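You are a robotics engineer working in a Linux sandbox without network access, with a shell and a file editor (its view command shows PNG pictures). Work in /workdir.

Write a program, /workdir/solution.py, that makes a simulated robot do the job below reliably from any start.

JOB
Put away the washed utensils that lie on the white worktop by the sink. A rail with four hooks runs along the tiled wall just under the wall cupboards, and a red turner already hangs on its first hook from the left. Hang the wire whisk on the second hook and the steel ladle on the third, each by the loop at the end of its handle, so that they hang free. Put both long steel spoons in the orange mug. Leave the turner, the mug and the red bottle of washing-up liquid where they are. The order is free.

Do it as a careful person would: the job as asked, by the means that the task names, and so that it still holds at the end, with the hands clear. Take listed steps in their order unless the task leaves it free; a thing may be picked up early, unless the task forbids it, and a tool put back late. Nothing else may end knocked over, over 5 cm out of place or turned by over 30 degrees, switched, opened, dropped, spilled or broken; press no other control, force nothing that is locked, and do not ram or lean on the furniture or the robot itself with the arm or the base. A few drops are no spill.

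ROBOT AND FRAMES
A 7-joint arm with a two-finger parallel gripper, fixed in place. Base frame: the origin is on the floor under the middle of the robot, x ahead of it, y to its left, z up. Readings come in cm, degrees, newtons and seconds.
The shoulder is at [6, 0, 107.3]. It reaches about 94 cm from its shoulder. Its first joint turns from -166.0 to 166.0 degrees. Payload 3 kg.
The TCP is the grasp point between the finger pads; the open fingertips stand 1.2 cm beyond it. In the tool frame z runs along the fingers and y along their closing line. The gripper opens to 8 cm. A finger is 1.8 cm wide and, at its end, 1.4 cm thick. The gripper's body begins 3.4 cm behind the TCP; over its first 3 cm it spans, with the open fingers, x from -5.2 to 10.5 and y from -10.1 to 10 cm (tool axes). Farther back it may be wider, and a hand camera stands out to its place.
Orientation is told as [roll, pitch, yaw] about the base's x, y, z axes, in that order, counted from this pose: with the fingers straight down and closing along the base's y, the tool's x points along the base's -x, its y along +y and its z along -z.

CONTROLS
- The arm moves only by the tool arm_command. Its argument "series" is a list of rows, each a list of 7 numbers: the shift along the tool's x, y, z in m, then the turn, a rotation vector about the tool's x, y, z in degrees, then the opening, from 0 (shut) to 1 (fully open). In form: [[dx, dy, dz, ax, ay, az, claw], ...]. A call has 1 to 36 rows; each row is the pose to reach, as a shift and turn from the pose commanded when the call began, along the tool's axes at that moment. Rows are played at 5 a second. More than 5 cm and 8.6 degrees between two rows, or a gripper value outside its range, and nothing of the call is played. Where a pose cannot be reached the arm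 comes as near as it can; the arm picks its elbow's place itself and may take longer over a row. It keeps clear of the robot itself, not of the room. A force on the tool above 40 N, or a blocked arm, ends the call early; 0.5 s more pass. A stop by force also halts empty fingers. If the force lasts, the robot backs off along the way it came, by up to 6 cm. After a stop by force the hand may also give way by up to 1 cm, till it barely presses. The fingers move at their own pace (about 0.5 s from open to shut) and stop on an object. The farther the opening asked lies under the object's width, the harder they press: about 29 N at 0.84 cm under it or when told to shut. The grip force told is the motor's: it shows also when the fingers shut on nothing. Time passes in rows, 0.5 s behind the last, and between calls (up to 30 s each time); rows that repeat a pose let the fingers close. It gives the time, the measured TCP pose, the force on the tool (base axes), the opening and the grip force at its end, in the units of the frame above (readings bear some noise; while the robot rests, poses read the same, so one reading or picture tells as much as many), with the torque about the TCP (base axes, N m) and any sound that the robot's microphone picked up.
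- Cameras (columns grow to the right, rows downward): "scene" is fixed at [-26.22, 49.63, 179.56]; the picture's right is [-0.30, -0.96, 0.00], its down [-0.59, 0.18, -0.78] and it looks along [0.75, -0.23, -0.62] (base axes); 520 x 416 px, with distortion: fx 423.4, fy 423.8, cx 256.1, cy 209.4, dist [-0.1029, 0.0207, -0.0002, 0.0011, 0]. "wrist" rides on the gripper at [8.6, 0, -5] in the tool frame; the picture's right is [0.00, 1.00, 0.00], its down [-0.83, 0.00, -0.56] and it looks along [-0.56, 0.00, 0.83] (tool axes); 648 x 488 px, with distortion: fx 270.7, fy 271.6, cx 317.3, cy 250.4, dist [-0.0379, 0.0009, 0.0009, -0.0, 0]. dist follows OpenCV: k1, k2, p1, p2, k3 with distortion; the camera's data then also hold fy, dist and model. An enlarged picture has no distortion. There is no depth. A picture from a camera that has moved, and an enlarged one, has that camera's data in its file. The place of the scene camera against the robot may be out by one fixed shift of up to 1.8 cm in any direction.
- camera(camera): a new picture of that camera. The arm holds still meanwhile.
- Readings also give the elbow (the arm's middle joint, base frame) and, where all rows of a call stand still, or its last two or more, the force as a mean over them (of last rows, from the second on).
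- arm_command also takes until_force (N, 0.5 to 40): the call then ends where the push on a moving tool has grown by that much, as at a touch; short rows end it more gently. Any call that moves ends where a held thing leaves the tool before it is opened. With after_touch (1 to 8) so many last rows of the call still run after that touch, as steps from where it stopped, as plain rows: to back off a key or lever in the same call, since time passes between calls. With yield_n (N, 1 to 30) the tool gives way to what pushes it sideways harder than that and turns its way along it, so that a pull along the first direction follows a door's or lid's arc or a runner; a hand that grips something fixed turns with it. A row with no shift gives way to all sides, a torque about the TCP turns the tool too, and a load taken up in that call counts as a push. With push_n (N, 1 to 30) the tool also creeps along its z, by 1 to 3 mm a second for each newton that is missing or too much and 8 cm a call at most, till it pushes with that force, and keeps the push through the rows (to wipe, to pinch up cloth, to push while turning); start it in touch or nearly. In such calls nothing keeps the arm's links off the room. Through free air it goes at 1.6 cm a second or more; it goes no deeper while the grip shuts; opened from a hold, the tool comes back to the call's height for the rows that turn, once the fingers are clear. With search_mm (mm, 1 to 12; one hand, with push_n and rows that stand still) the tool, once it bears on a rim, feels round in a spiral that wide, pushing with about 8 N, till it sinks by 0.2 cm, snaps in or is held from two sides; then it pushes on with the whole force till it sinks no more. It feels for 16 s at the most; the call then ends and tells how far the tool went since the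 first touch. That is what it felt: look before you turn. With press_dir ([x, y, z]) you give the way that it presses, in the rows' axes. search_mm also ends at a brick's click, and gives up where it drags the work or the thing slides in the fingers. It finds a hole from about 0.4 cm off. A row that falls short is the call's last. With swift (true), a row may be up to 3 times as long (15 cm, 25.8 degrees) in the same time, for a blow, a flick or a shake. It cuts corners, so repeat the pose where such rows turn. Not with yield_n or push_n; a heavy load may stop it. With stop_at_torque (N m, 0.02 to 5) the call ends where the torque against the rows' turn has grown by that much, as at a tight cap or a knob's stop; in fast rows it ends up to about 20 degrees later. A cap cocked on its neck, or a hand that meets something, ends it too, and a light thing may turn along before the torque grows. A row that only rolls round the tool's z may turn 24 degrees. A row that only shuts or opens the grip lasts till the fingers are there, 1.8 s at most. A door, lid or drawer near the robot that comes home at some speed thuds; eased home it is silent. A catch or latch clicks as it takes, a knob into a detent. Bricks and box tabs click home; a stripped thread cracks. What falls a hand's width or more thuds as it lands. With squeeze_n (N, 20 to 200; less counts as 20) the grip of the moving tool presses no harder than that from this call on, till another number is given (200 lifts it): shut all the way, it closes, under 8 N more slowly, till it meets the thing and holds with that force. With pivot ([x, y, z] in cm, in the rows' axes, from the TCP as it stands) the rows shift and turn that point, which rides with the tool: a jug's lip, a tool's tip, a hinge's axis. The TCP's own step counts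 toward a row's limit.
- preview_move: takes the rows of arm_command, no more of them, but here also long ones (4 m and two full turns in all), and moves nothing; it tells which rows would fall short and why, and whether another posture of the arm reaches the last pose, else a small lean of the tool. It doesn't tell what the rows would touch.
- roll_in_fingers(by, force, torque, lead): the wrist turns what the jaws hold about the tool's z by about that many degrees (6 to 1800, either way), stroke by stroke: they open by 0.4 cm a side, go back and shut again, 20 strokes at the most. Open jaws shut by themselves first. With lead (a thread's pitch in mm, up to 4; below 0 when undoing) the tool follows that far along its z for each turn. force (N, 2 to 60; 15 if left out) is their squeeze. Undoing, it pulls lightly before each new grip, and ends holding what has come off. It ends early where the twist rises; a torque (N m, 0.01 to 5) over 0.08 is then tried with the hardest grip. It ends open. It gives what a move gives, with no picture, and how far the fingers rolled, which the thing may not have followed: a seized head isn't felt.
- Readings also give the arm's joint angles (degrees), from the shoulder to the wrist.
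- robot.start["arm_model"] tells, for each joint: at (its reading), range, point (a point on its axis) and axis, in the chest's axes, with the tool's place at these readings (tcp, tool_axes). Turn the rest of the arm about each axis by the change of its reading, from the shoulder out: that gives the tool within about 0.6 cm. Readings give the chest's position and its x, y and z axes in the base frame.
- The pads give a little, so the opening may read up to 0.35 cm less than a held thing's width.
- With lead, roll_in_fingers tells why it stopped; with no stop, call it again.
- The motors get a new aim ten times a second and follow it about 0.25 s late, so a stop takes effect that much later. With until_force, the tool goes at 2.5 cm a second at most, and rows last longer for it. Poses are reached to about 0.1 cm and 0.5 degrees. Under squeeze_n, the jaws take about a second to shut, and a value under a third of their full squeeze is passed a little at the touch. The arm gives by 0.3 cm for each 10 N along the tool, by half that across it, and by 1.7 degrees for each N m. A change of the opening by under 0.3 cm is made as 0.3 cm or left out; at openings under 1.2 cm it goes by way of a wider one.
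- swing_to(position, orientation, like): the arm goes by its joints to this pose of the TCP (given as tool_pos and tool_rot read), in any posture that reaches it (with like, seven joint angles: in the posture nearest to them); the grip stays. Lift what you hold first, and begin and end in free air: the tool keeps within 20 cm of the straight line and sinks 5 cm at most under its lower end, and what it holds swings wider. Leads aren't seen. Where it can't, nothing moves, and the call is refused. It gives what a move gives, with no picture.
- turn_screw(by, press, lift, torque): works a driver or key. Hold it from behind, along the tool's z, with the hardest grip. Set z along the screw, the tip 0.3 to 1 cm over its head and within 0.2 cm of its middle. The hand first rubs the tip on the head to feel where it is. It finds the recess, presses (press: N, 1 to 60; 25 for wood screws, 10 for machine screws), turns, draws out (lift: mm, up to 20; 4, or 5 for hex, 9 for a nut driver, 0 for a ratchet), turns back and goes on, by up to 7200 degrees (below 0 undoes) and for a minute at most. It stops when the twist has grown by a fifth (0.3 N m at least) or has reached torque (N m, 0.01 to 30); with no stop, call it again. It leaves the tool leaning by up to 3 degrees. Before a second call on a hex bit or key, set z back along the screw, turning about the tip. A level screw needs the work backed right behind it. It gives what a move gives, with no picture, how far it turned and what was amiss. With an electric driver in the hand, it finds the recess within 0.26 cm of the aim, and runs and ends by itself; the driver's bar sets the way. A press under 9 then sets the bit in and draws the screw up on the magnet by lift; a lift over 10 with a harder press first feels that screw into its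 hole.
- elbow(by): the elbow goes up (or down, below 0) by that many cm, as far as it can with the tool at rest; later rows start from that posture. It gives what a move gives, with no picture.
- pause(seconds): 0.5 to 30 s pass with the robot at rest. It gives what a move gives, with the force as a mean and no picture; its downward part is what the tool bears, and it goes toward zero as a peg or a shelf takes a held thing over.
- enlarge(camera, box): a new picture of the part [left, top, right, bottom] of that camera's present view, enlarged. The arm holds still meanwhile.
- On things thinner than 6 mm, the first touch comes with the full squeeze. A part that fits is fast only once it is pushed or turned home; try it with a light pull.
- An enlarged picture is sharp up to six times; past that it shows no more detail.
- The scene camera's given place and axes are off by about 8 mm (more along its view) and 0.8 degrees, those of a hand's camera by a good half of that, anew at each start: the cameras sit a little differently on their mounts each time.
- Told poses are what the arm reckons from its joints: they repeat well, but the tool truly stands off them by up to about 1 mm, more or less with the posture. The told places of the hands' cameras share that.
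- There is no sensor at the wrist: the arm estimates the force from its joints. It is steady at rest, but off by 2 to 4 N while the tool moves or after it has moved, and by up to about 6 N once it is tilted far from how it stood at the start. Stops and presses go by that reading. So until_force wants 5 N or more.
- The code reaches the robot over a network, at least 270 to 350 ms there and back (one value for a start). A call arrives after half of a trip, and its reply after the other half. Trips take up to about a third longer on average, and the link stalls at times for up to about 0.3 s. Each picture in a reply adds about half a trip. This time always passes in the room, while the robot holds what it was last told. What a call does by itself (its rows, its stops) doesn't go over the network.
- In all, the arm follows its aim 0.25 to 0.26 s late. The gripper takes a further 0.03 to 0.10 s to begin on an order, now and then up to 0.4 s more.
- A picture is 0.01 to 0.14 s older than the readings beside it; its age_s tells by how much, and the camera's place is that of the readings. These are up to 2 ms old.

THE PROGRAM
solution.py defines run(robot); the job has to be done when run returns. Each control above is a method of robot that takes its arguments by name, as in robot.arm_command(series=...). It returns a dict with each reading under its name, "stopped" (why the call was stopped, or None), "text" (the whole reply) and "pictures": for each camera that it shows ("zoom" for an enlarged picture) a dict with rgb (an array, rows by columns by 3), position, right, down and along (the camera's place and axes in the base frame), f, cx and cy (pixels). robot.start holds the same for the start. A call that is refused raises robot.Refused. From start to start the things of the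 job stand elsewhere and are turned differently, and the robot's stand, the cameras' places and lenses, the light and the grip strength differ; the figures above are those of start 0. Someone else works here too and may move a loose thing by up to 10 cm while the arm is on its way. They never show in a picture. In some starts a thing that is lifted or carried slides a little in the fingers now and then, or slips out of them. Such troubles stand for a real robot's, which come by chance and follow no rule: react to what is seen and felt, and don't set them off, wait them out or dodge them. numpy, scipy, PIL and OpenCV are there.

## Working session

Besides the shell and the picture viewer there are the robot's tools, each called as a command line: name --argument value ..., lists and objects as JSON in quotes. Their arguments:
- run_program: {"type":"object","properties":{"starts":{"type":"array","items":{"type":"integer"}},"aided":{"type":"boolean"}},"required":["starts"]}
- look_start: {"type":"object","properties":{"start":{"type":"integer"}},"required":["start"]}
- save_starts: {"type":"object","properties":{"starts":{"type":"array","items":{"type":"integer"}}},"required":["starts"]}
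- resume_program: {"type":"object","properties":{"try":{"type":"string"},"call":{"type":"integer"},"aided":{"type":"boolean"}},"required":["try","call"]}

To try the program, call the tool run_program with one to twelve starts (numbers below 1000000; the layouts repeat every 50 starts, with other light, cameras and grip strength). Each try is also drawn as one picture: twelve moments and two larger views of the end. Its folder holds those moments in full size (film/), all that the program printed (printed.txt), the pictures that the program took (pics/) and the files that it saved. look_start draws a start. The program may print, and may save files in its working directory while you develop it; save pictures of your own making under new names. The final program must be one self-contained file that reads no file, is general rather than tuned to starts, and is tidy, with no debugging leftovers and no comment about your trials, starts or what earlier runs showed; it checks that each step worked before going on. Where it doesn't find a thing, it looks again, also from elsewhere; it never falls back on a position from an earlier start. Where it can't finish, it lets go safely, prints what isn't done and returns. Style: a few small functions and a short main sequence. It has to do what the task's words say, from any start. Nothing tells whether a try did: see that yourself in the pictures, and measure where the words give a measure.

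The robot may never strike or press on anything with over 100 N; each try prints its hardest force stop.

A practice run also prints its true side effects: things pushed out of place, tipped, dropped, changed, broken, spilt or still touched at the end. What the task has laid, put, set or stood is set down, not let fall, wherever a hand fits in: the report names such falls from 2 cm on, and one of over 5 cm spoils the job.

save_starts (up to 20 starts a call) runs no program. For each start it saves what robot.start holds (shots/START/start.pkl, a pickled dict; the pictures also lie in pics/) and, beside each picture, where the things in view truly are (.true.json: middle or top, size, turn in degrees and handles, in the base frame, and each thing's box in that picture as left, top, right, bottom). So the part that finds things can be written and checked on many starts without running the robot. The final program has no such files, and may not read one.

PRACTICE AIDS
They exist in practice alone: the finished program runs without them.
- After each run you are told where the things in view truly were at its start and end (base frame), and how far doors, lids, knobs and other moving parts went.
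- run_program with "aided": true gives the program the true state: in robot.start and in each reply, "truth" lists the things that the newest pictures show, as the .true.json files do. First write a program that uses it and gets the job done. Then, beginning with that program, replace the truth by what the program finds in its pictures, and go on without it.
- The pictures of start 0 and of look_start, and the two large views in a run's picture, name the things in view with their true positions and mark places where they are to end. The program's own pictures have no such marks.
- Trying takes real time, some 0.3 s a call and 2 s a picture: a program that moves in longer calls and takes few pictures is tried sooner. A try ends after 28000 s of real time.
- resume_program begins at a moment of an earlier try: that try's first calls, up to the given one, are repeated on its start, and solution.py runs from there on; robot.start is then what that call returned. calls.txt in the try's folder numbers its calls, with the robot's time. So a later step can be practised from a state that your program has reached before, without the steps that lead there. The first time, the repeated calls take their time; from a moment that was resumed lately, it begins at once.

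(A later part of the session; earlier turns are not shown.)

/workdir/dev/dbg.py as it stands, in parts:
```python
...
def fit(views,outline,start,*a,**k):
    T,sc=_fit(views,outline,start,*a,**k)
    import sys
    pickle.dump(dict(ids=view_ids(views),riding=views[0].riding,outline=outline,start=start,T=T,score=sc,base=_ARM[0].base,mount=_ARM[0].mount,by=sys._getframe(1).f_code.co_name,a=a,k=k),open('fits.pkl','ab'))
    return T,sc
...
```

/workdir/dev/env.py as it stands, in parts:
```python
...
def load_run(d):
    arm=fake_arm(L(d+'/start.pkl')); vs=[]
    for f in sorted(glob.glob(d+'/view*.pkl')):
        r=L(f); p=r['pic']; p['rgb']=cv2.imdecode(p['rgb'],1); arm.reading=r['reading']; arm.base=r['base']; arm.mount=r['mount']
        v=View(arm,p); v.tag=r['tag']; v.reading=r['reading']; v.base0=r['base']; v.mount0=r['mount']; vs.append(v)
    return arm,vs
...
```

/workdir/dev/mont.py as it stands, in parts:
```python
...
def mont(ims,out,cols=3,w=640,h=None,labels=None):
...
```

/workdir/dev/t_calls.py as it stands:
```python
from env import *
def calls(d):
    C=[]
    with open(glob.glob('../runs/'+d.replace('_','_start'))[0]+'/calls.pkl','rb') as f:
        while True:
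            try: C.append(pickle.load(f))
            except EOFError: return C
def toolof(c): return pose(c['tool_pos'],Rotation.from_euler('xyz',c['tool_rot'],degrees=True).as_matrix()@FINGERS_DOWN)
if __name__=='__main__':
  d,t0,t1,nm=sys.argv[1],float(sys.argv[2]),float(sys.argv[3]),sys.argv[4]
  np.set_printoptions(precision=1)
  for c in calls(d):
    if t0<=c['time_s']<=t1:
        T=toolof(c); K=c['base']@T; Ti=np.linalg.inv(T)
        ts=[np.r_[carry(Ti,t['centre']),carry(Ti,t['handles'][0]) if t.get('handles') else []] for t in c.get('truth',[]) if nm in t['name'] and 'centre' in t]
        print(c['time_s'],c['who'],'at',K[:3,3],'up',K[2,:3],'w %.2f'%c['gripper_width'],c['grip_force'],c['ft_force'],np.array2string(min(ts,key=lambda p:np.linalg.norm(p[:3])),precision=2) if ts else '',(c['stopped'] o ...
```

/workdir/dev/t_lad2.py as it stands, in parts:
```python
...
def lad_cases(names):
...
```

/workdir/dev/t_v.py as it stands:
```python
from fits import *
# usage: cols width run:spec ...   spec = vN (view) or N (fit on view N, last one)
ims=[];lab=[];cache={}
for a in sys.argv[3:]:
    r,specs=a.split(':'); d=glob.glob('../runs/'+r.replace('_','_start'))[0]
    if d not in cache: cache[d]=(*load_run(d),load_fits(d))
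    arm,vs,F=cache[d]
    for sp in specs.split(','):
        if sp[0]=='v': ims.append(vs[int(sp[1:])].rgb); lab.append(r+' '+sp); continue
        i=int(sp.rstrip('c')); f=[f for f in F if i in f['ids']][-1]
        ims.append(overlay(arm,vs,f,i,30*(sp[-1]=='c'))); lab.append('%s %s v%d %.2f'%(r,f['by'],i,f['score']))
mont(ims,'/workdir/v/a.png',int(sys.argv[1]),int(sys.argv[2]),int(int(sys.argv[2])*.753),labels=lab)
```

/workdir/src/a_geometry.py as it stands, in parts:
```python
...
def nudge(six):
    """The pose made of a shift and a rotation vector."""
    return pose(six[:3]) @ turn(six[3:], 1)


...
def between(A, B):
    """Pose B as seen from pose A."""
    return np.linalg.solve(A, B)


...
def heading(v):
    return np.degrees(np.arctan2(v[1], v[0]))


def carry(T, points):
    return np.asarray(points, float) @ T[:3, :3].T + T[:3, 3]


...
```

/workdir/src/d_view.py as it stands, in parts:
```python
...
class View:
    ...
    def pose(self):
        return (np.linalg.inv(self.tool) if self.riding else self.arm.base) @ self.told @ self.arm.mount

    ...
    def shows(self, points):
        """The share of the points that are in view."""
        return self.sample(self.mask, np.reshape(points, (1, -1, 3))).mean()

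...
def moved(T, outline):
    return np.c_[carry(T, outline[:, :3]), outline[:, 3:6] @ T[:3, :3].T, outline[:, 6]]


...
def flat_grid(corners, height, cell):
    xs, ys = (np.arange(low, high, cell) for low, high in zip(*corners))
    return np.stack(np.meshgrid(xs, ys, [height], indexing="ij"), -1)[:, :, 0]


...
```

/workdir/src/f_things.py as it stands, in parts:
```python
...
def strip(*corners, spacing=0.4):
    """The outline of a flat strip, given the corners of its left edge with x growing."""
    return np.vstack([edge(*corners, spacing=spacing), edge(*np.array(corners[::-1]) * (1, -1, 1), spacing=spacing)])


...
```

```bash
cd /workdir/dev && cat > t_lad3.py <<'EOF'
from t_lad2 import *
CS=list(lad_cases('031_55 031_64 031_68 031_72 031_73 031_76'.split()))
rng=np.random.default_rng(1)
half=lambda x: np.interp(x,[-22,-17.4,-15,-13,-11,-9,-8.3,-5],[.5,.53,.565,.6,.645,.695,.72,.83])
def run(label,plays,lo,hi,fl=1,blur=1.2,tries=4):
    E=[];S=[]; t0=time.time()
    for nm,v,f,held,T,n in CS:
        al=np.linalg.inv(T)[0,3]
        shown=strip(*[(x,half(x),.87) for x in np.linspace(al+lo,al+hi,6)],spacing=.1)
        row=[]
        for big in (0,1):
            pinch=T@pose(np.linalg.inv(T)[:3,3]); 
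            P=pinch@nudge(np.array([rng.normal(0,.3),0,big*rng.uniform(-.6,.6),0,big*rng.uniform(-13,13),0]))@between(pinch,T)
            pinch=P@pose(np.linalg.inv(P)[:3,3])
            g,sc=max(((lambda r:(r[0],r[1]-pen))(fit([v],moved(between(pinch,P),shown),pinch,play,blur,flipped=fl,toll=toll,tries=tries)) for play,toll,pen in plays),key=lambda r:r[1]); g=g@between(pinch,P)
            row.append(between(T,g)[2,3]); S.append(sc)
        E.append(row)
    E=np.array(E); print(label,'%.0fs'%(time.time()-t0),'min score %.2f'%min(S),'\n  still',E[:,0].round(1),'\n  slid ',E[:,1].round(1),flush=True)
N=((0,.2,.15,0,2,.5),.01,0); W=((0,.2,.4,0,7,.7),.01,0); W1=((0,.2,.4,0,7,.7),.01,.1)
if sys.argv[1]=='a':
  run('narrow',[N],1.5,8.5); run('wide',[W],1.5,8.5); run('both',[N,W1],1.5,8.5)
else:
  run('wide f.5',[W],1.5,8.5,.5); run('wide blur2',[W],1.5,8.5,1,2); run('wide from -3',[W],-4,8.5); run('wide toll',[((0,.2,.3,0,6,.7),.04,0)],1.5,8.5)
EOF
export OMP_NUM_THREADS=1 OPENBLAS_NUM_THREADS=1; python t_lad3.py a > /tmp/a.txt & python t_lad3.py b > /tmp/b.txt; wait; cat /tmp/a.txt /tmp/b.txt; python t_v.py 4 480 031_64:25,26 031_72:64,66 031_73:25,27 031_76:38,39
```

```text
narrow 11s min score 0.32 
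  still [ 0.5  0.4 -0.1 -0.1  0.4  0.3 -0.2  0.9  0.6  0.1 -0.5  0.2 -0.8  0.  -0.1  0.1 -0.  -0.2  0.2] 
  slid  [ 0.5  0.5  0.  -0.8  0.4 -1.2 -1.6 -1.2 -2.7 -0.4 -0.1 -0.2 -1.4  1.6 -0.1  0.2  0.1  1.1  0.3]
wide 11s min score 0.67 
  still [ 0.6  0.6 -0.  -0.   0.4  0.3  0.3  0.4  0.7  0.3 -0.6 -0.1  0.3  0.2 -0.1  0.2  0.4 -0.   1. ] 
  slid  [ 0.5  0.3 -0.2 -0.1  0.4  0.3  0.3  0.   0.7  0.3 -1.1  0.  -0.   0.2 -0.   0.1  0.4 -0.   0.9]
both 24s min score 0.59 
  still [ 0.5  0.5  0.1 -0.3  0.4  0.3 -0.3 -0.3  0.4  0.3 -1.   0.2 -0.   0.2 -0.1  0.1  0.4 -0.1  0.4] 
  slid  [ 0.4  0.6  0.4 -0.3  0.4  0.4  0.3  0.5  0.7 -1.  -1.3  0.7 -0.   0.2 -0.   0.1  0.8 -1.2  0.7]
wide f.5 11s min score 0.51 
  still [ 0.5  0.5  0.  -0.1  0.4  0.3 -0.8  0.4  0.7 -0.1  0.   0.2  0.   0.1 -0.1  0.2  0.5 -0.9  0.2] 
  slid  [ 0.5  0.5  0.1 -0.1  0.4  0.3 -0.9 -0.4  0.8 -0.2  0.   0.1  0.   0.3 -0.   0.1  0.7 -0.9  1. ]
wide blur2 12s min score 0.68 
  still [ 0.8  0.2  0.   0.   0.4 -0.2  0.5  0.4  0.5 -0.4  0.9  0.4  0.3  0.2 -0.1  0.1  0.8  0.1  1.1] 
  slid  [ 0.8 -0.1 -0.2 -0.   1.8 -0.1  0.5  0.7  0.3  0.5 -0.1  0.6  0.   0.3 -0.2  0.4  0.6 -0.2  0.8]
wide from -3 21s min score 0.44 
  still [ 0.6  0.4  0.7 -0.3  0.4  0.3 -1.   1.5  1.7  1.2  2.5  0.5 -0.1  0.2 -0.  -0.7  1.4  1.3  2. ] 
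  slid  [ 0.4  0.4  0.1 -0.3  2.4  0.4 -1.   1.9  1.2  0.1  0.8  0.7 -0.2  0.   0.1 -0.2  1.3  1.3  2. ]
wide toll 11s min score 0.42 
  still [ 0.6  0.5  0.2 -0.1  0.4  0.3 -0.2  1.6  0.7 -0.2 -0.3  0.5 -0.1  0.2 -0.  -0.1  0.7 -0.1  0.8] 
  slid  [ 0.5  0.6 -0.1  0.   0.4 -0.1 -0.5  1.7  0.7 -1.6  0.2  0.7 -0.   0.2 -0.   0.2  0.4  1.   1. ]
```

View /workdir/v/a.png

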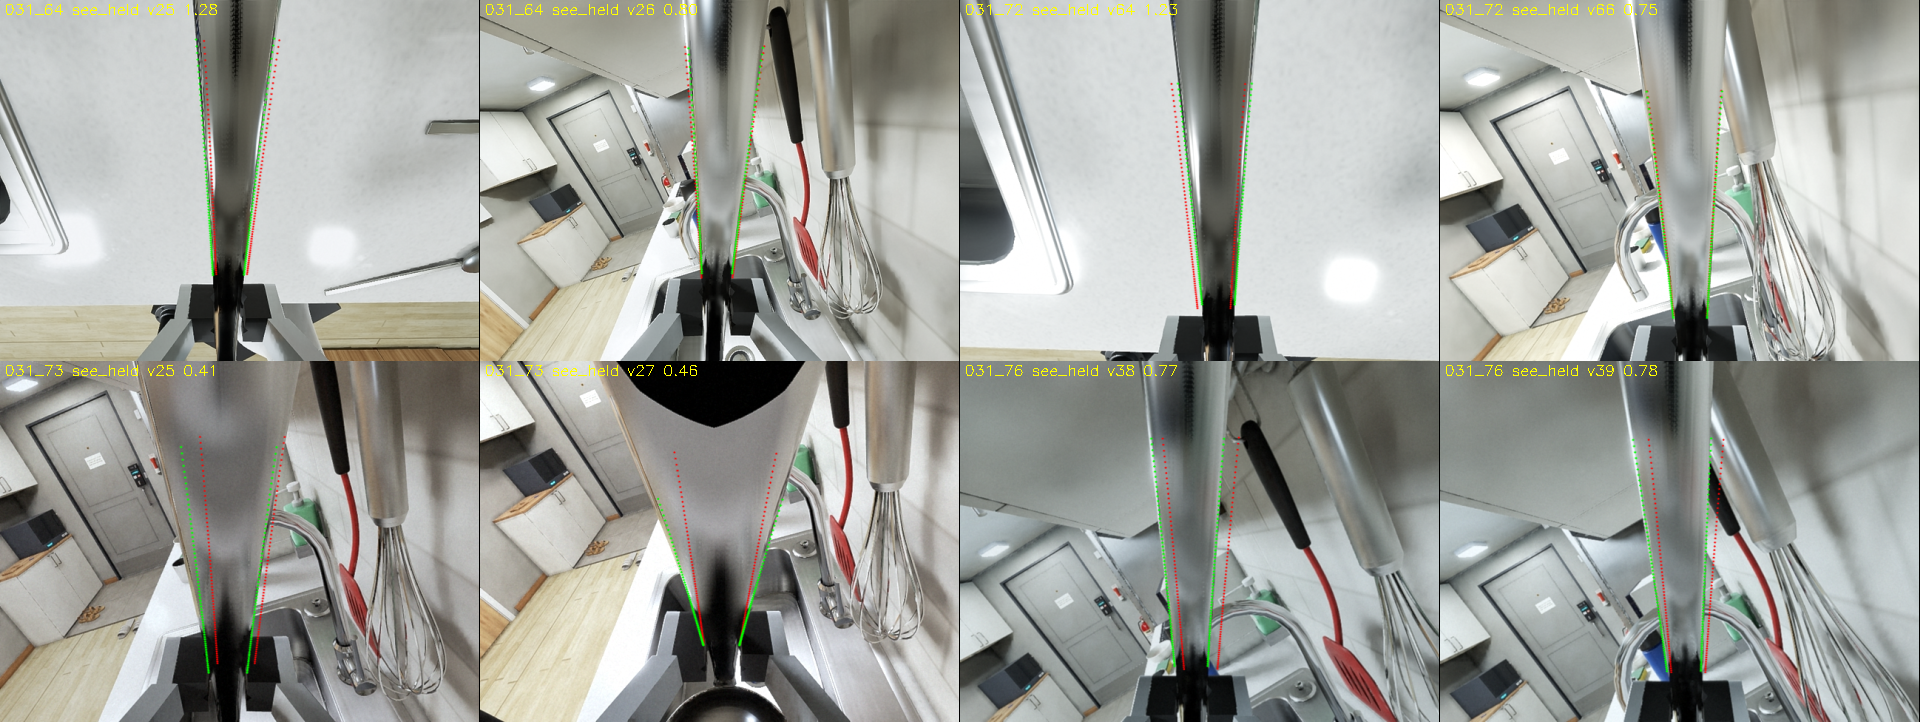

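```bash
cd /workdir/dev && grep -n "spoon\|mug\|stands\|lowered\|lay" ../runs/031_start76/log.txt | sed -n 5,40p | cut -c1-200; python t_calls.py 031_76 560 620 spoon | cut -c1-200; python t_v.py 3 600 031_76:v45,v49,v50,v51,v61,v63
```

```text
16:[171/262] spot first spoon 0.91 [-41.41 -33.65] 90.31
17:[171/266] spot second spoon 0.76 [-49.49 -51.16] -86.70
36:[335/523] lowered 0 [-1.43  0.06  1.01] [3.3, -1.9, -3.1] None
50:[460/724] lowered 0 [-0.12  0.96 -0.36] [1.4, -8.7, -4.8] stopped in row 24: the force on the tool changed by as much as was asked; the commanded pose now lies on the row's line, as far along as th
55:[498/782] close first spoon 0.78 [-0.19  0.06 -0.   -0.01 -0.    0.52] 41
56:[501/786] close first spoon 0.89 [-0.01  0.11 -0.    0.02  0.   -0.83] 42
60:[511/800] held first spoon 0.76 [ 0.3   0.18  0.12  0.   -3.73  0.17] 0.77 43
61:[511/800] mug plan (75, 24, -90) 47 [ 90.56  15.42 -61.85 103.22  47.86  49.55 115.62]
62:[519/817] held first spoon 0.85 [ 0.09 -0.19  0.13 -0.    4.1  -0.23] 0.77 44
63:[519/820] close mug 0.79 [-0.05 -0.23  0.    0.   -0.    3.19] 45
64:[530/836] lowered 0.24 [2.1, 0.9, 4.7] None 0.75
65:[533/840]    TRUE in hand stand_in_mug [-5.96 -2.02  1.54] [-0.87 -2.07 -0.04]
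66:[557/871] stands 1.13 74.08 [ 0.3  -0.06  0.56 -0.    1.56  0.05] 46
67:[562/878] close second spoon 0.81 [-0.11  0.04 -0.    0.   -0.   -0.08] 47
68:[564/882] close second spoon 0.85 [-0.63 -0.02 -0.01 -0.    0.    0.1 ] 48
72:[574/896] held second spoon 0.74 [ 0.64 -0.04 -0.08 -0.    1.46  0.25] 0.75 49
73:[574/896] mug plan (90, 30, -90) 8 [ 49.47  17.64 -23.67  90.21  43.02  61.72 102.24]
74:[595/932]    TRUE in hand stand_in_mug [-4.59 -0.01  1.86] [0.14 0.02 0.36]
75:[598/939] held second spoon 1.15 [ 0.17  0.07  0.14 -0.   -3.37 -0.41] 0.75 50
76:[598/941] close mug 0.71 [-0.33 -0.04  0.    0.   -0.    2.35] 51
77:[608/955] lowered 3.42 [3.8, -1.1, -1.3] stopped in row 22: the force on the tool changed by as much as was asked; the commanded pose now lies on the row's line, as far along as the tool got 0.75
78:[612/961] FAILED the second spoon would not go into the mug
79:[613/963] lay down second spoon [-22.  -26.   91.3   0.    1.2   0. ]
82:[703/1106] spot mug 0.68 [-32.04 -63.74] -125.28
83:[703/1110] spot second spoon 1.00 [-22.02 -26.01] 0.01
84:[703/1114] spot first spoon 0.00 [-65.54 -15.32] -80.93
85:[725/1139] stands 1.14 74.81 [ 0.14 -0.    0.19  0.    1.95 -0.59] 58
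86:[730/1145] close second spoon 0.74 [-0.55 -0.08 -0.01  0.    0.   -0.04] 59
87:[733/1150] close second spoon 0.80 [-0.92  0.05 -0.02  0.   -0.   -0.21] 60
91:[742/1165] held second spoon 0.72 [ 0.83 -0.02 -0.1  -0.    1.61  0.21] 0.73 61
92:[742/1165] mug plan (90, 30, -90) 7 [ 52.73  17.98 -27.25  90.25  44.25  62.23 101.71]
93:[777/1223] held second spoon 0.96 [ 0.23  0.02  0.17  0.   -3.21 -0.34] 0.73 62
94:[777/1227] close mug 0.80 [ 0.19 -0.23  0.    0.   -0.    1.68] 63
95:[788/1242] lowered -0.01 [3.0, -0.9, -1.4] None 0.73
96:[790/1246]    TRUE in hand stand_in_mug [-4.9  -1.06  1.83] [-0.84 -1.07  0.3 ]
97:[812/1275] stands 1.10 78.46 [-0.18 -0.16  0.04  0.    1.03 -1.72] 64
560.1 close_on at [-41.6 -53.9 112.2] up [ 0.1 -0.1 -1. ] w 8.01 0.0 [0.3, 2.2, -0.1] [ 7.74 -7.37 14.17] 
561.8 close_on at [-49.7 -47.3 104.2] up [-0.1 -0.  -1. ] w 8.01 0.0 [0.9, 0.1, 0.0] [-5.37 -0.01 13.54] 
564.1 close_on at [-49.7 -46.5  96.2] up [-0.1  0.  -1. ] w 2.64 0.1 [2.4, 1.3, -0.5] [-5.28  0.02  5.59] 
565.9 close_on at [-49.7 -45.8  96.2] up [-0.1  0.  -1. ] w 2.64 0.0 [4.1, 1.0, -1.0] [-4.62  0.02  5.42] 
568.4 close_on at [-49.8 -45.5  92.3] up [-0.1  0.  -1. ] w 2.60 0.0 [-0.1, -3.1, 3.2] [-4.66 -0.01  1.56] 
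570.2 close_on at [-49.8 -45.4  92.3] up [-0.1  0.  -1. ] w 0.75 33.9 [-0.5, -0.9, 2.0] [-4.64  0.02  1.56] 
571.6 pick at [-49.8 -45.4  94.2] up [-0.1  0.  -1. ] w 0.75 34.0 [1.1, -1.0, -2.5] [-4.73 -0.02  1.5 ] 
573.8 pick at [-49.8 -45.4 105.2] up [-0.1  0.  -1. ] w 0.75 33.8 [3.8, 0.7, -2.3] [-4.69 -0.    1.52] 
578.9 stand_in_mug at [-49.2 -47.9 106.4] up [-0.1 -0.  -1. ] w 0.75 33.8 [1.6, 1.2, -2.1] [-4.7   0.06  1.53] 
580.7 stand_in_mug at [-48.7 -50.5 107.7] up [-0.2  0.  -1. ] w 0.75 34.1 [-1.6, -0.3, -3.2] [-4.68 -0.03  1.56] 
582.2 stand_in_mug at [-48.5 -51.7 108.4] up [-0.2  0.1 -1. ] w 0.75 33.7 [0.7, -1.8, -4.3] [-4.71  0.01  1.54] 
583.6 stand_in_mug at [-48.4 -53.  109.1] up [-0.2  0.1 -1. ] w 0.75 33.8 [0.1, 0.1, -3.0] [-4.72  0.01  1.55] 
585.0 stand_in_mug at [-48.4 -54.3 109.8] up [-0.2  0.2 -1. ] w 0.75 34.0 [0.1, 0.5, -3.1] [-4.75  0.04  1.57] 
586.4 stand_in_mug at [-48.2 -55.7 110.5] up [-0.2  0.3 -1. ] w 0.75 33.9 [0.8, 0.9, -1.7] [-4.7   0.08  1.59] 
587.9 stand_in_mug at [-47.8 -56.7 111.2] up [-0.1  0.3 -0.9] w 0.75 33.6 [0.1, 1.2, -2.8] [-4.69  0.06  1.6 ] 
589.3 stand_in_mug at [-47.4 -57.7 111.9] up [-0.   0.4 -0.9] w 0.75 33.9 [-0.4, 0.0, -3.4] [-4.67  0.04  1.53] 
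590.8 stand_in_mug at [-46.9 -58.7 112.6] up [ 0.1  0.4 -0.9] w 0.75 34.1 [2.3, -0.3, -3.1] [-4.63  0.02  1.59] 
592.2 stand_in_mug at [-46.5 -59.6 113.3] up [ 0.2  0.4 -0.9] w 0.75 34.4 [0.0, 0.5, -3.5] [-4.61  0.06  1.63] 
593.7 stand_in_mug at [-46.2 -60.7 114. ] up [ 0.3  0.3 -0.9] w 0.75 34.0 [0.1, -0.2, -1.1] [-4.6   0.05  1.64] 
595.1 stand_in_mug at [-45.8 -61.7 114.8] up [ 0.4  0.3 -0.9] w 0.75 34.3 [0.7, 1.4, -2.1] [-4.59 -0.01  1.86] 
596.6 stand_in_mug at [-45.5 -62.6 115.6] up [ 0.5  0.1 -0.8] w 0.75 33.9 [-0.2, 2.6, -0.7] [-4.55 -0.04  1.84] 
598.2 stand_in_mug at [-45.2 -63.6 116.3] up [ 0.6  0.  -0.8] w 0.75 33.7 [1.5, 1.8, -2.0] [-4.6  -0.02  1.83] 
602.7 stand_in_mug at [-32.9 -58.1 115.7] up [ 0.9  0.5 -0.1] w 0.75 33.8 [2.7, -2.1, -4.3] [-4.62 -0.16  1.86] 
608.1 stand_in_mug at [-32.9 -58.5 108.3] up [ 0.9  0.5 -0.1] w 0.75 33.9 [3.8, -1.1, -1.3] [-4.67 -0.07  1.7 ] stopped in row 22: the force on the tool changed b
611.8 stand_in_mug at [-45.  -63.1 116.3] up [ 0.6 -0.  -0.8] w 0.75 34.4 [1.4, 1.2, -2.1] [-4.57 -0.05  1.67] 
613.1 free_hand at [-45.  -63.1 116.3] up [ 0.6 -0.  -0.8] w 0.75 34.3 [1.5, 1.5, -2.0] [-4.52 -0.04  1.7 ] 
618.0 lay_down at [-46.  -62.6 115.8] up [ 0.5  0.2 -0.8] w 0.75 33.4 [1.7, 2.4, -2.0] [-4.58 -0.05  1.74] 
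619.6 lay_down at [-47.1 -62.2 115.2] up [ 0.4  0.3 -0.9] w 0.75 33.8 [2.9, -0.1, -1.9] [-4.52 -0.02  1.7 ] 
```

View /workdir/v/a.png

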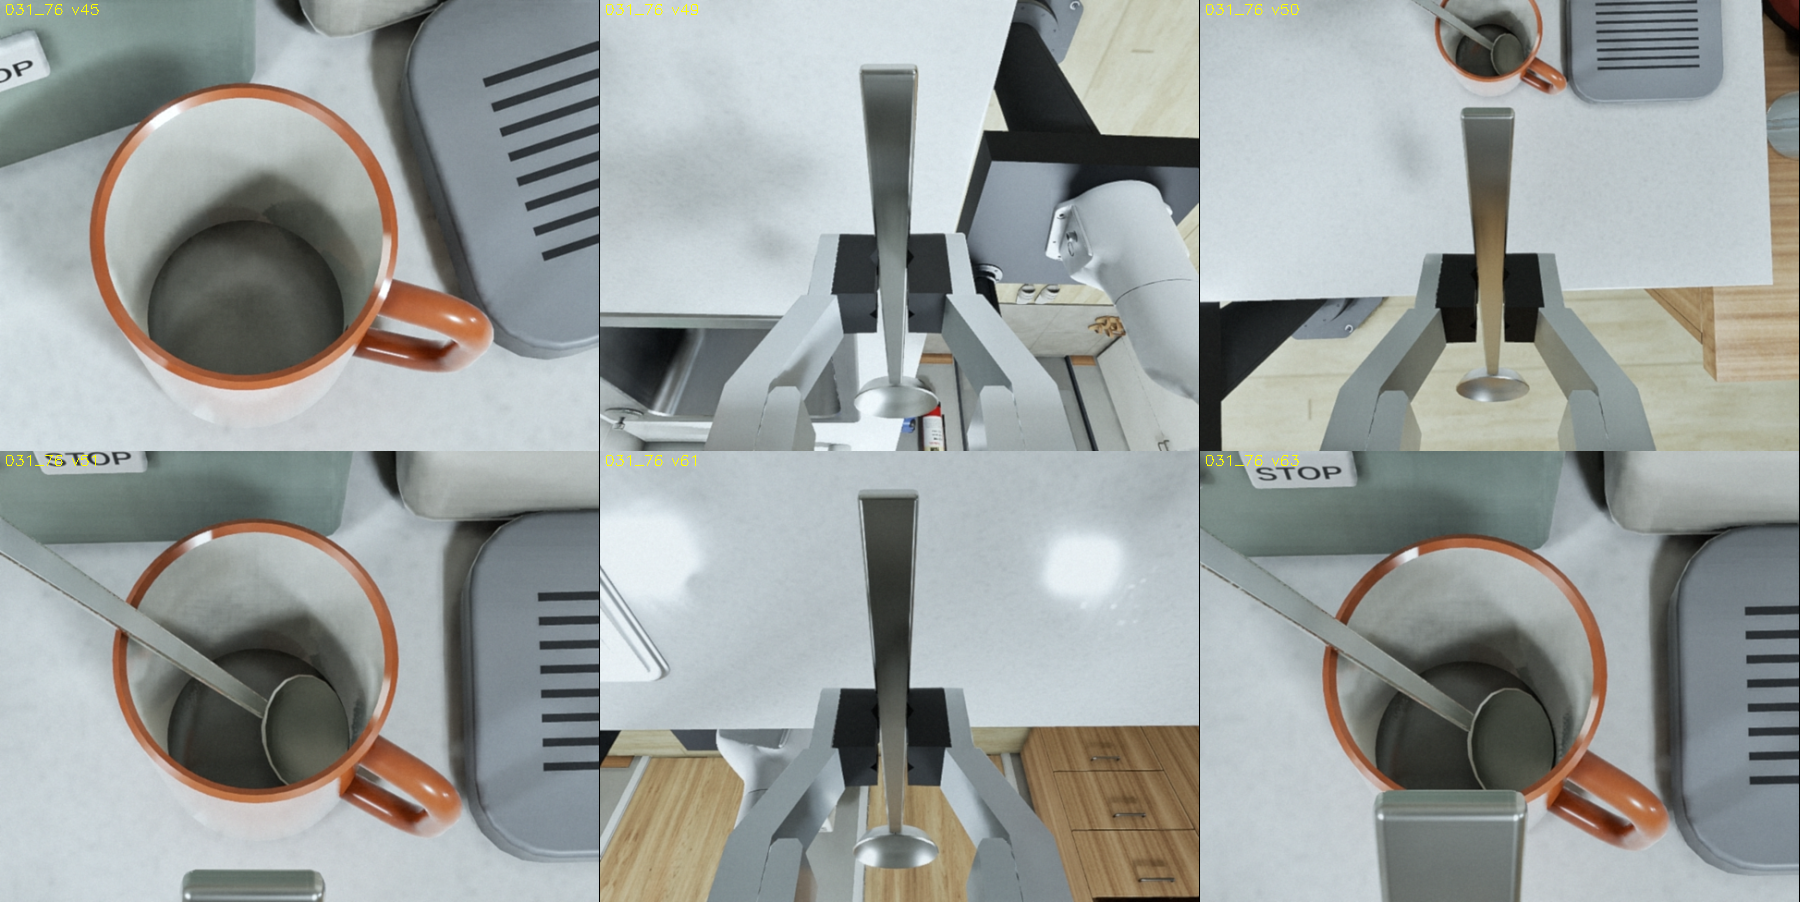

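```bash
cd /workdir/dev && cat > t_sink.py <<'EOF'
from fits import *
arm,vs=load_run('../runs/031_start55')
ims=[];lab=[]
for i,v in enumerate(vs):
    arm.base,arm.mount=v.base0,v.mount0
    for t in v.reading.get('truth',[]):
        if 'ladle' in t['name'] and i in(38,39,47,48,63,64): print(i,v.tag,carry(arm.base,t['centre']),carry(arm.base,t['handles'][0]),t['yaw']+heading(arm.base[:3,0]),t.get('tilt'))
    s=v.shows(flat_grid(((-45,-5),(0,45)),74,2))
    if s>.3 and i>36: ims.append(v.rgb); lab.append('%d %s %.2f'%(i,v.tag,s))
print(lab); print([ (t['name'],carry(arm.base,t.get('centre',t.get('top'))),t.get('size')) for v in vs[:3] for t in v.reading.get('truth',[]) if 'sink' in t['name']])
mont(ims[:6],'/workdir/v/a.png',3,640,482,labels=lab[:6])
EOF
python t_sink.py
```

```text
38 survey [-24.88   7.97  77.5 ] [-30.76   9.15  75.8 ] 10.19888337759339 52
39 survey [-24.88   7.97  77.5 ] [-30.76   9.15  75.8 ] 10.19888337759339 52
47 survey [-24.72   8.43  77.5 ] [-30.6    9.61  75.8 ] 10.152210874641995 52
48 survey [-24.72   8.43  77.5 ] [-30.6    9.61  75.8 ] 10.152210874641995 52
63 see_held [-24.77   7.93  77.5 ] [-30.64   9.14  75.8 ] 9.938302201821102 52
64 see_held [-24.77   7.93  77.5 ] [-30.64   9.14  75.8 ] 9.938302201821102 52
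['38 survey 0.51', '39 survey 0.79', '44 look_closely 0.72', '47 survey 1.00', '48 survey 0.51', '49 survey 0.95', '52 look_closely 0.33', '56 survey 1.00', '57 survey 0.50', '58 survey 0.94', '69 look_closely 0.71', '72 survey 0.85', '73 survey 0.75', '74 survey 0.37', '79 look_closely 0.76', '82 survey 0.85', '83 survey 0.76', '84 survey 0.60', '89 look_closely 0.74', '92 survey 1.00', '93 survey 0.51', '94 survey 0.95', '100 look_closely 0.68', '103 survey 0.85', '104 survey 1.00', '105 survey 0.40', '110 look_closely 0.76', '113 survey 1.00', '114 survey 0.52', '115 survey 0.95']
[]
```

View /workdir/v/a.png

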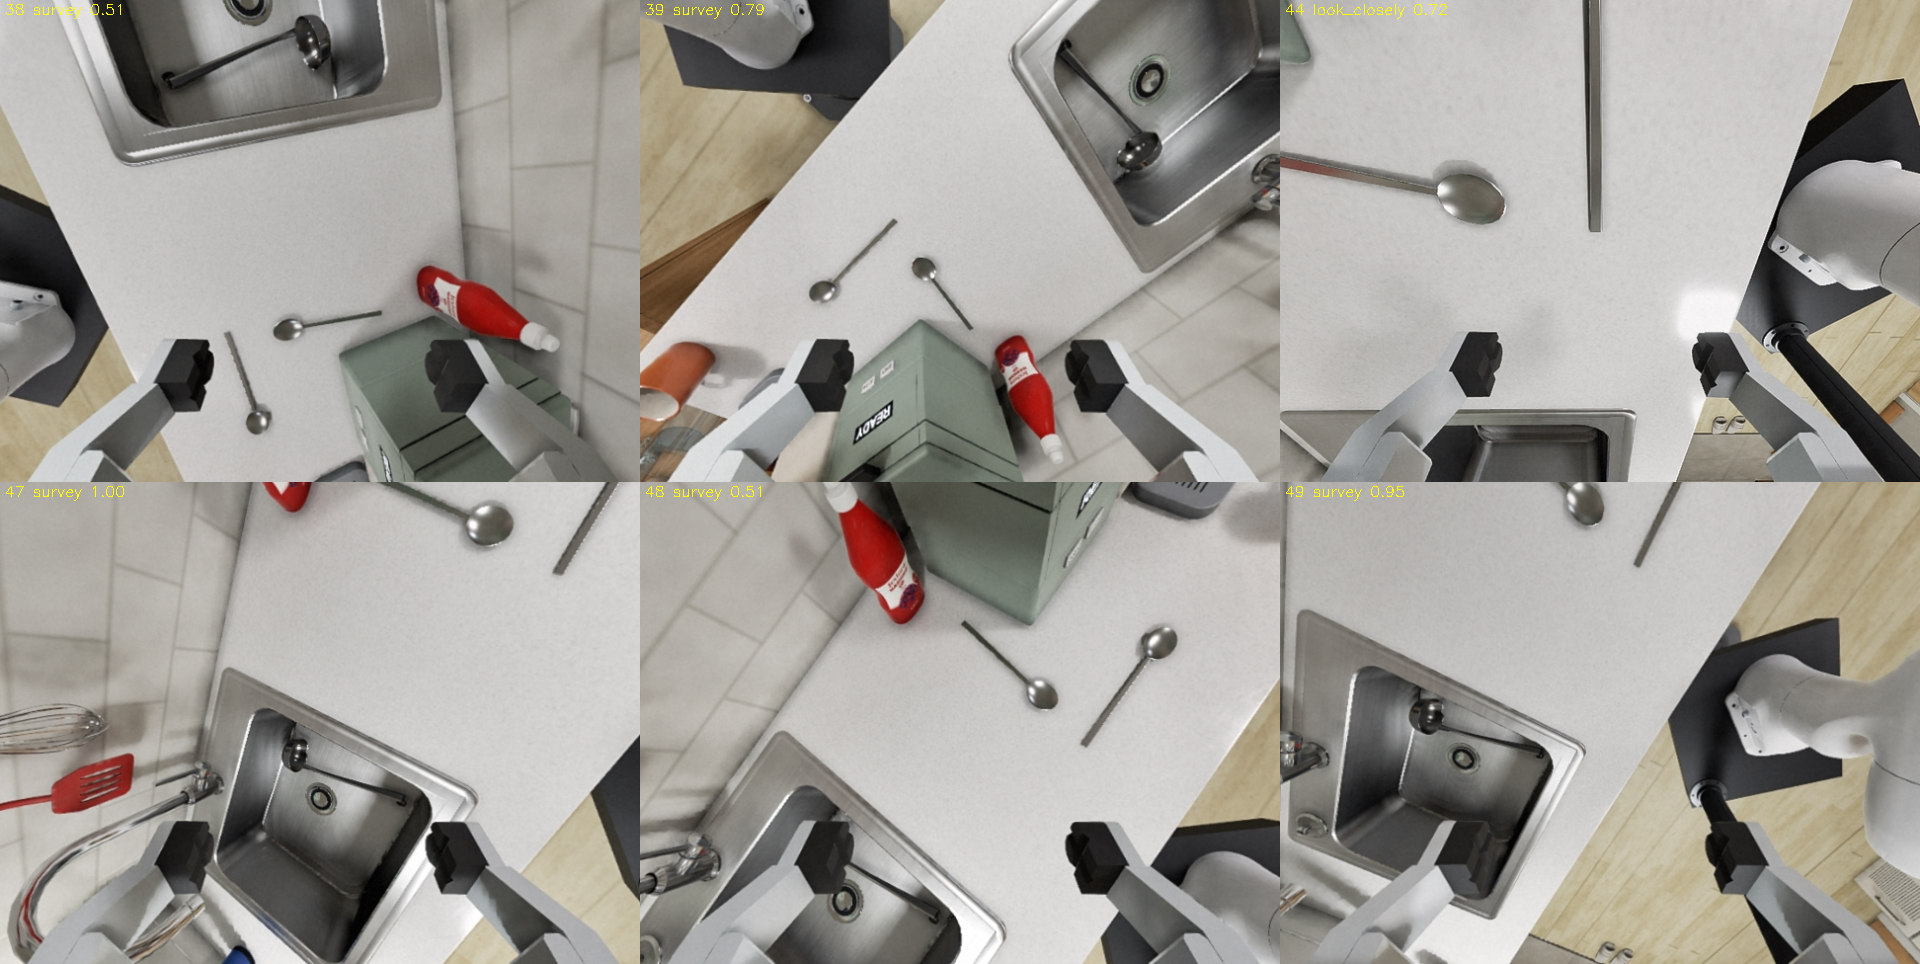

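```bash
cd /workdir/dev && python t_calls.py 031_55 380 404 ladle | cut -c1-200; cat > t_carry.py <<'EOF'
from t_calls import *
for d in sys.argv[1:]:
    seg=[];last=None
    for c in calls(d)+[dict(holding=None)]:
        if c['holding']!=last and seg:
            P=np.array(seg); print(d,last,'%.0fs'%(P[-1,0]-P[0,0]),len(P),'calls',' '.join('(%.0f %.0f %.0f)'%tuple(p[1:]) for p in P[::max(1,len(P)//9)])); seg=[]
        last=c['holding']
        if last: seg.append([c['time_s'],*carry(c['base']@toolof(c)@c['held'],[-(18 if last=='ladle' else 12),0,0])])
EOF
python t_carry.py 031_55 031_64 031_68 031_72 031_73 031_76
```

```text
380.9 close_on at [-39.1 -24.6  92.3] up [ 0.1  0.  -1. ] w 3.01 0.0 [-2.0, -4.3, 5.1] [ 3.87 -0.31 -2.73  9.12 -0.24  0.46] 
382.6 close_on at [-39.1 -24.6  92.3] up [ 0.1  0.  -1. ] w 1.12 37.1 [0.2, -2.5, 5.3] [ 3.8  -0.25 -2.74  9.12 -0.1   0.44] 
384.1 pick at [-39.1 -24.6  94.2] up [ 0.1  0.  -1. ] w 1.12 36.8 [0.6, -2.0, -0.5] [ 3.87 -0.23 -2.69  9.2  -0.08  0.41] 
386.4 pick at [-39.1 -24.6 105.2] up [ 0.1  0.  -1. ] w 1.12 37.2 [-1.1, -2.5, -2.1] [ 3.78 -0.24 -2.66  9.11 -0.09  0.44] 
389.4 thread_ladle at [-37.8 -23.  106. ] up [ 0.  -0.1 -1. ] w 1.12 36.9 [0.2, -0.8, -1.2] [ 3.83 -0.23 -2.72  9.18 -0.02  0.36] 
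390.9 thread_ladle at [-36.4 -21.4 106.9] up [-0.1 -0.2 -1. ] w 1.12 37.2 [2.2, -1.1, -2.0] [ 3.71 -0.18 -2.77  9.23 -0.06  0.1 ] 
392.4 thread_ladle at [-34.9 -19.9 107.9] up [-0.2 -0.2 -1. ] w 1.12 36.8 [1.0, -2.1, -0.1] [ 3.72 -0.18 -2.78  9.26 -0.03  0.03] 
394.0 thread_ladle at [-33.4 -18.2 109. ] up [-0.4 -0.1 -0.9] w 1.12 37.3 [1.2, -2.2, -2.4] [ 3.7  -0.2  -2.71  9.23 -0.09  0.02] 
395.5 thread_ladle at [-31.7 -16.6 110.3] up [-0.5  0.  -0.9] w 1.12 37.1 [1.4, -1.6, -0.5] [ 3.63 -0.15 -2.76  9.24 -0.11  0.07] 
397.1 thread_ladle at [-30.  -15.  111.6] up [-0.5  0.2 -0.8] w 1.12 37.1 [1.1, -1.7, 0.1] [ 3.7  -0.16 -2.7   9.27 -0.08  0.05] 
398.5 thread_ladle at [-28.2 -13.7 113.1] up [-0.5  0.4 -0.7] w 1.10 36.7 [1.8, -0.9, 2.8] [ 3.72 -0.2  -2.71  9.24 -0.03  0.02] 
400.0 thread_ladle at [-26.4 -12.3 114.7] up [-0.4  0.6 -0.7] w 1.10 37.0 [1.1, 0.6, -1.4] [ 3.75 -0.14 -2.77  9.21  0.    0.08] 
401.8 thread_ladle at [-24.4 -11.1 116.5] up [-0.2  0.8 -0.6] w 0.00 28.3 [1.4, -1.3, 0.8] [  6.36 -17.85  36.46  12.33 -17.82  38.12] the held thing left the tool; the commanded pose i
403.2 free_hand at [-24.4 -11.1 116.5] up [-0.2  0.8 -0.6] w 0.00 28.3 [1.4, -1.4, 0.9] [  5.9  -19.85  38.12  11.91 -19.6   39.72] 
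031_55 whisk 42s 18 calls (-32 -13 95) (-28 -14 107) (-22 -15 112) (-18 -14 120) (-15 -11 130) (-11 -5 136) (-11 -5 141) (-11 -5 139) (-4 -5 132)
031_55 ladle 3s 3 calls (-40 -24 93) (-40 -24 98) (-40 -24 98)
031_55 ladle 19s 12 calls (-40 -25 93) (-40 -25 104) (-39 -23 105) (-37 -21 106) (-35 -19 107) (-34 -17 108) (-32 -15 110) (-30 -13 111) (-28 -12 113) (-26 -11 114) (-23 -10 116) (-23 -10 116)
031_55 first spoon 4s 4 calls (-29 -26 93) (-29 -26 104) (-29 -26 104) (-29 -26 104)
031_55 first spoon 51s 25 calls (-29 -26 93) (-27 -24 106) (-25 -20 110) (-21 -20 114) (-17 -25 119) (-16 -37 125) (-20 -52 131) (-28 -65 135) (-38 -73 137) (-49 -77 130) (-60 -74 117) (-48 -80 111) (-49 -80 100)
031_64 whisk 34s 15 calls (-25 -15 95) (-25 -15 106) (-23 -14 108) (-18 -16 113) (-13 -15 123) (-12 -13 129) (-12 -10 136) (-10 -8 136) (-11 -9 141) (-10 -8 141) (-10 -8 141) (-10 -8 139) (-10 -8 139) (-5 -6 133) (-5 -6 133)
031_64 ladle 42s 22 calls (-40 -24 93) (-39 -22 105) (-36 -18 107) (-32 -15 109) (-28 -12 112) (-25 -9 115) (-21 -8 118) (-17 -7 123) (-13 -7 127) (-6 -6 127) (-7 -6 126)
031_64 first spoon 37s 17 calls (-31 -54 93) (-31 -54 104) (-34 -51 108) (-36 -48 112) (-39 -57 117) (-45 -65 122) (-47 -70 121) (-49 -75 120) (-52 -80 118) (-57 -85 116) (-59 -83 114) (-61 -81 112) (-61 -75 112) (-63 -70 109) (-45 -81 111) (-45 -80 100) (-45 -80 100)
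031_64 second spoon 34s 13 calls (-38 -49 93) (-38 -49 104) (-40 -58 122) (-44 -68 126) (-50 -76 130) (-56 -79 125) (-62 -80 120) (-65 -78 118) (-68 -77 116) (-61 -71 111) (-45 -81 111) (-45 -80 100) (-45 -80 100)
031_68 whisk 42s 18 calls (-20 -14 95) (-18 -16 109) (-14 -18 117) (-12 -17 125) (-12 -13 133) (-9 -8 136) (-9 -8 141) (-9 -8 139) (-5 -7 134)
031_68 ladle 12s 7 calls (-40 -24 93) (-40 -24 104) (-40 -24 104) (-40 -26 104) (-40 -26 96) (-40 -26 91) (-40 -26 91)
031_68 ladle 32s 11 calls (-41 -26 93) (-41 -26 104) (-36 -29 106) (-29 -30 110) (-22 -28 119) (-18 -24 126) (-16 -18 133) (-11 -18 131) (-11 -19 128) (-10 -19 127) (-10 -19 127)
031_68 first spoon 23s 9 calls (-38 -35 93) (-38 -35 104) (-39 -40 107) (-42 -46 108) (-45 -52 110) (-50 -59 112) (-50 -78 111) (-50 -77 100) (-50 -77 100)
031_68 second spoon 38s 21 calls (-47 -54 93) (-47 -57 105) (-46 -61 106) (-44 -64 107) (-42 -64 108) (-41 -63 109) (-41 -60 109) (-44 -59 110) (-48 -58 110) (-50 -78 111) (-50 -77 100)
031_72 whisk 42s 18 calls (-27 -13 95) (-24 -14 107) (-20 -15 112) (-16 -14 120) (-14 -11 130) (-11 -6 136) (-11 -6 141) (-11 -6 139) (-3 -5 132)
031_72 ladle 2s 3 calls (-38 -20 93) (-38 -20 97) (-38 -20 97)
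031_72 ladle 3s 3 calls (-38 -21 93) (-38 -21 98) (-38 -21 98)
031_72 second spoon 29s 13 calls (-39 -40 93) (-39 -40 104) (-42 -46 105) (-45 -51 105) (-49 -56 106) (-53 -60 107) (-55 -61 108) (-57 -63 109) (-60 -65 110) (-63 -66 110) (-45 -76 111) (-45 -76 100) (-45 -76 100)
031_72 first spoon 25s 10 calls (-42 -46 93) (-42 -46 104) (-47 -55 105) (-50 -59 106) (-54 -61 107) (-57 -64 109) (-61 -67 111) (-45 -76 111) (-45 -76 100) (-45 -76 100)
031_72 ladle 44s 22 calls (-37 -22 93) (-36 -20 104) (-33 -16 107) (-30 -13 109) (-26 -10 112) (-22 -8 115) (-19 -7 119) (-16 -7 123) (-13 -7 127) (-6 -6 127) (-7 -6 125)
031_73 whisk 44s 15 calls (-35 -13 95) (-35 -13 106) (-30 -16 110) (-24 -17 116) (-18 -15 126) (-16 -12 131) (-15 -8 136) (-11 -6 136) (-13 -7 141) (-11 -6 141) (-11 -6 141) (-11 -6 139) (-11 -6 139) (-2 -7 132) (-2 -7 132)
031_73 ladle 73s 27 calls (-40 -25 93) (-37 -22 106) (-31 -18 109) (-22 -14 115) (-16 -11 120) (-12 -8 127) (-6 -6 124) (-7 -6 124) (-6 -6 125)
031_73 first spoon 23s 9 calls (-28 -35 93) (-28 -35 104) (-30 -36 105) (-31 -37 106) (-34 -38 108) (-36 -39 111) (-53 -48 111) (-53 -48 100) (-53 -48 100)
031_73 second spoon 26s 10 calls (-32 -53 93) (-32 -53 104) (-34 -51 115) (-38 -50 123) (-41 -52 115) (-38 -55 114) (-36 -58 111) (-54 -48 110) (-53 -48 100) (-53 -48 99)
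031_76 whisk 50s 18 calls (-40 -14 95) (-38 -15 107) (-32 -17 112) (-24 -18 121) (-17 -13 132) (-12 -6 138) (-12 -6 143) (-12 -6 142) (-3 -7 133)
031_76 ladle 50s 22 calls (-39 -22 93) (-37 -20 104) (-33 -17 106) (-28 -13 109) (-23 -11 112) (-19 -8 115) (-17 -6 119) (-15 -4 123) (-13 -3 129) (-8 -3 130) (-6 -5 125)
031_76 first spoon 24s 9 calls (-42 -46 93) (-42 -46 104) (-44 -49 106) (-47 -53 109) (-48 -56 108) (-48 -59 111) (-32 -62 111) (-32 -63 100) (-32 -63 100)
031_76 second spoon 80s 42 calls (-50 -38 93) (-42 -51 108) (-45 -62 111) (-49 -65 111) (-32 -61 110) (-50 -64 111) (-48 -66 112) (-41 -53 114) (-35 -33 115) (-35 -23 110) (-34 -26 92)
031_76 second spoon 50s 24 calls (-36 -26 93) (-35 -24 107) (-33 -24 109) (-31 -25 112) (-29 -27 115) (-26 -40 121) (-28 -52 128) (-35 -63 135) (-44 -70 141) (-46 -69 125) (-49 -63 112) (-32 -62 99)
```

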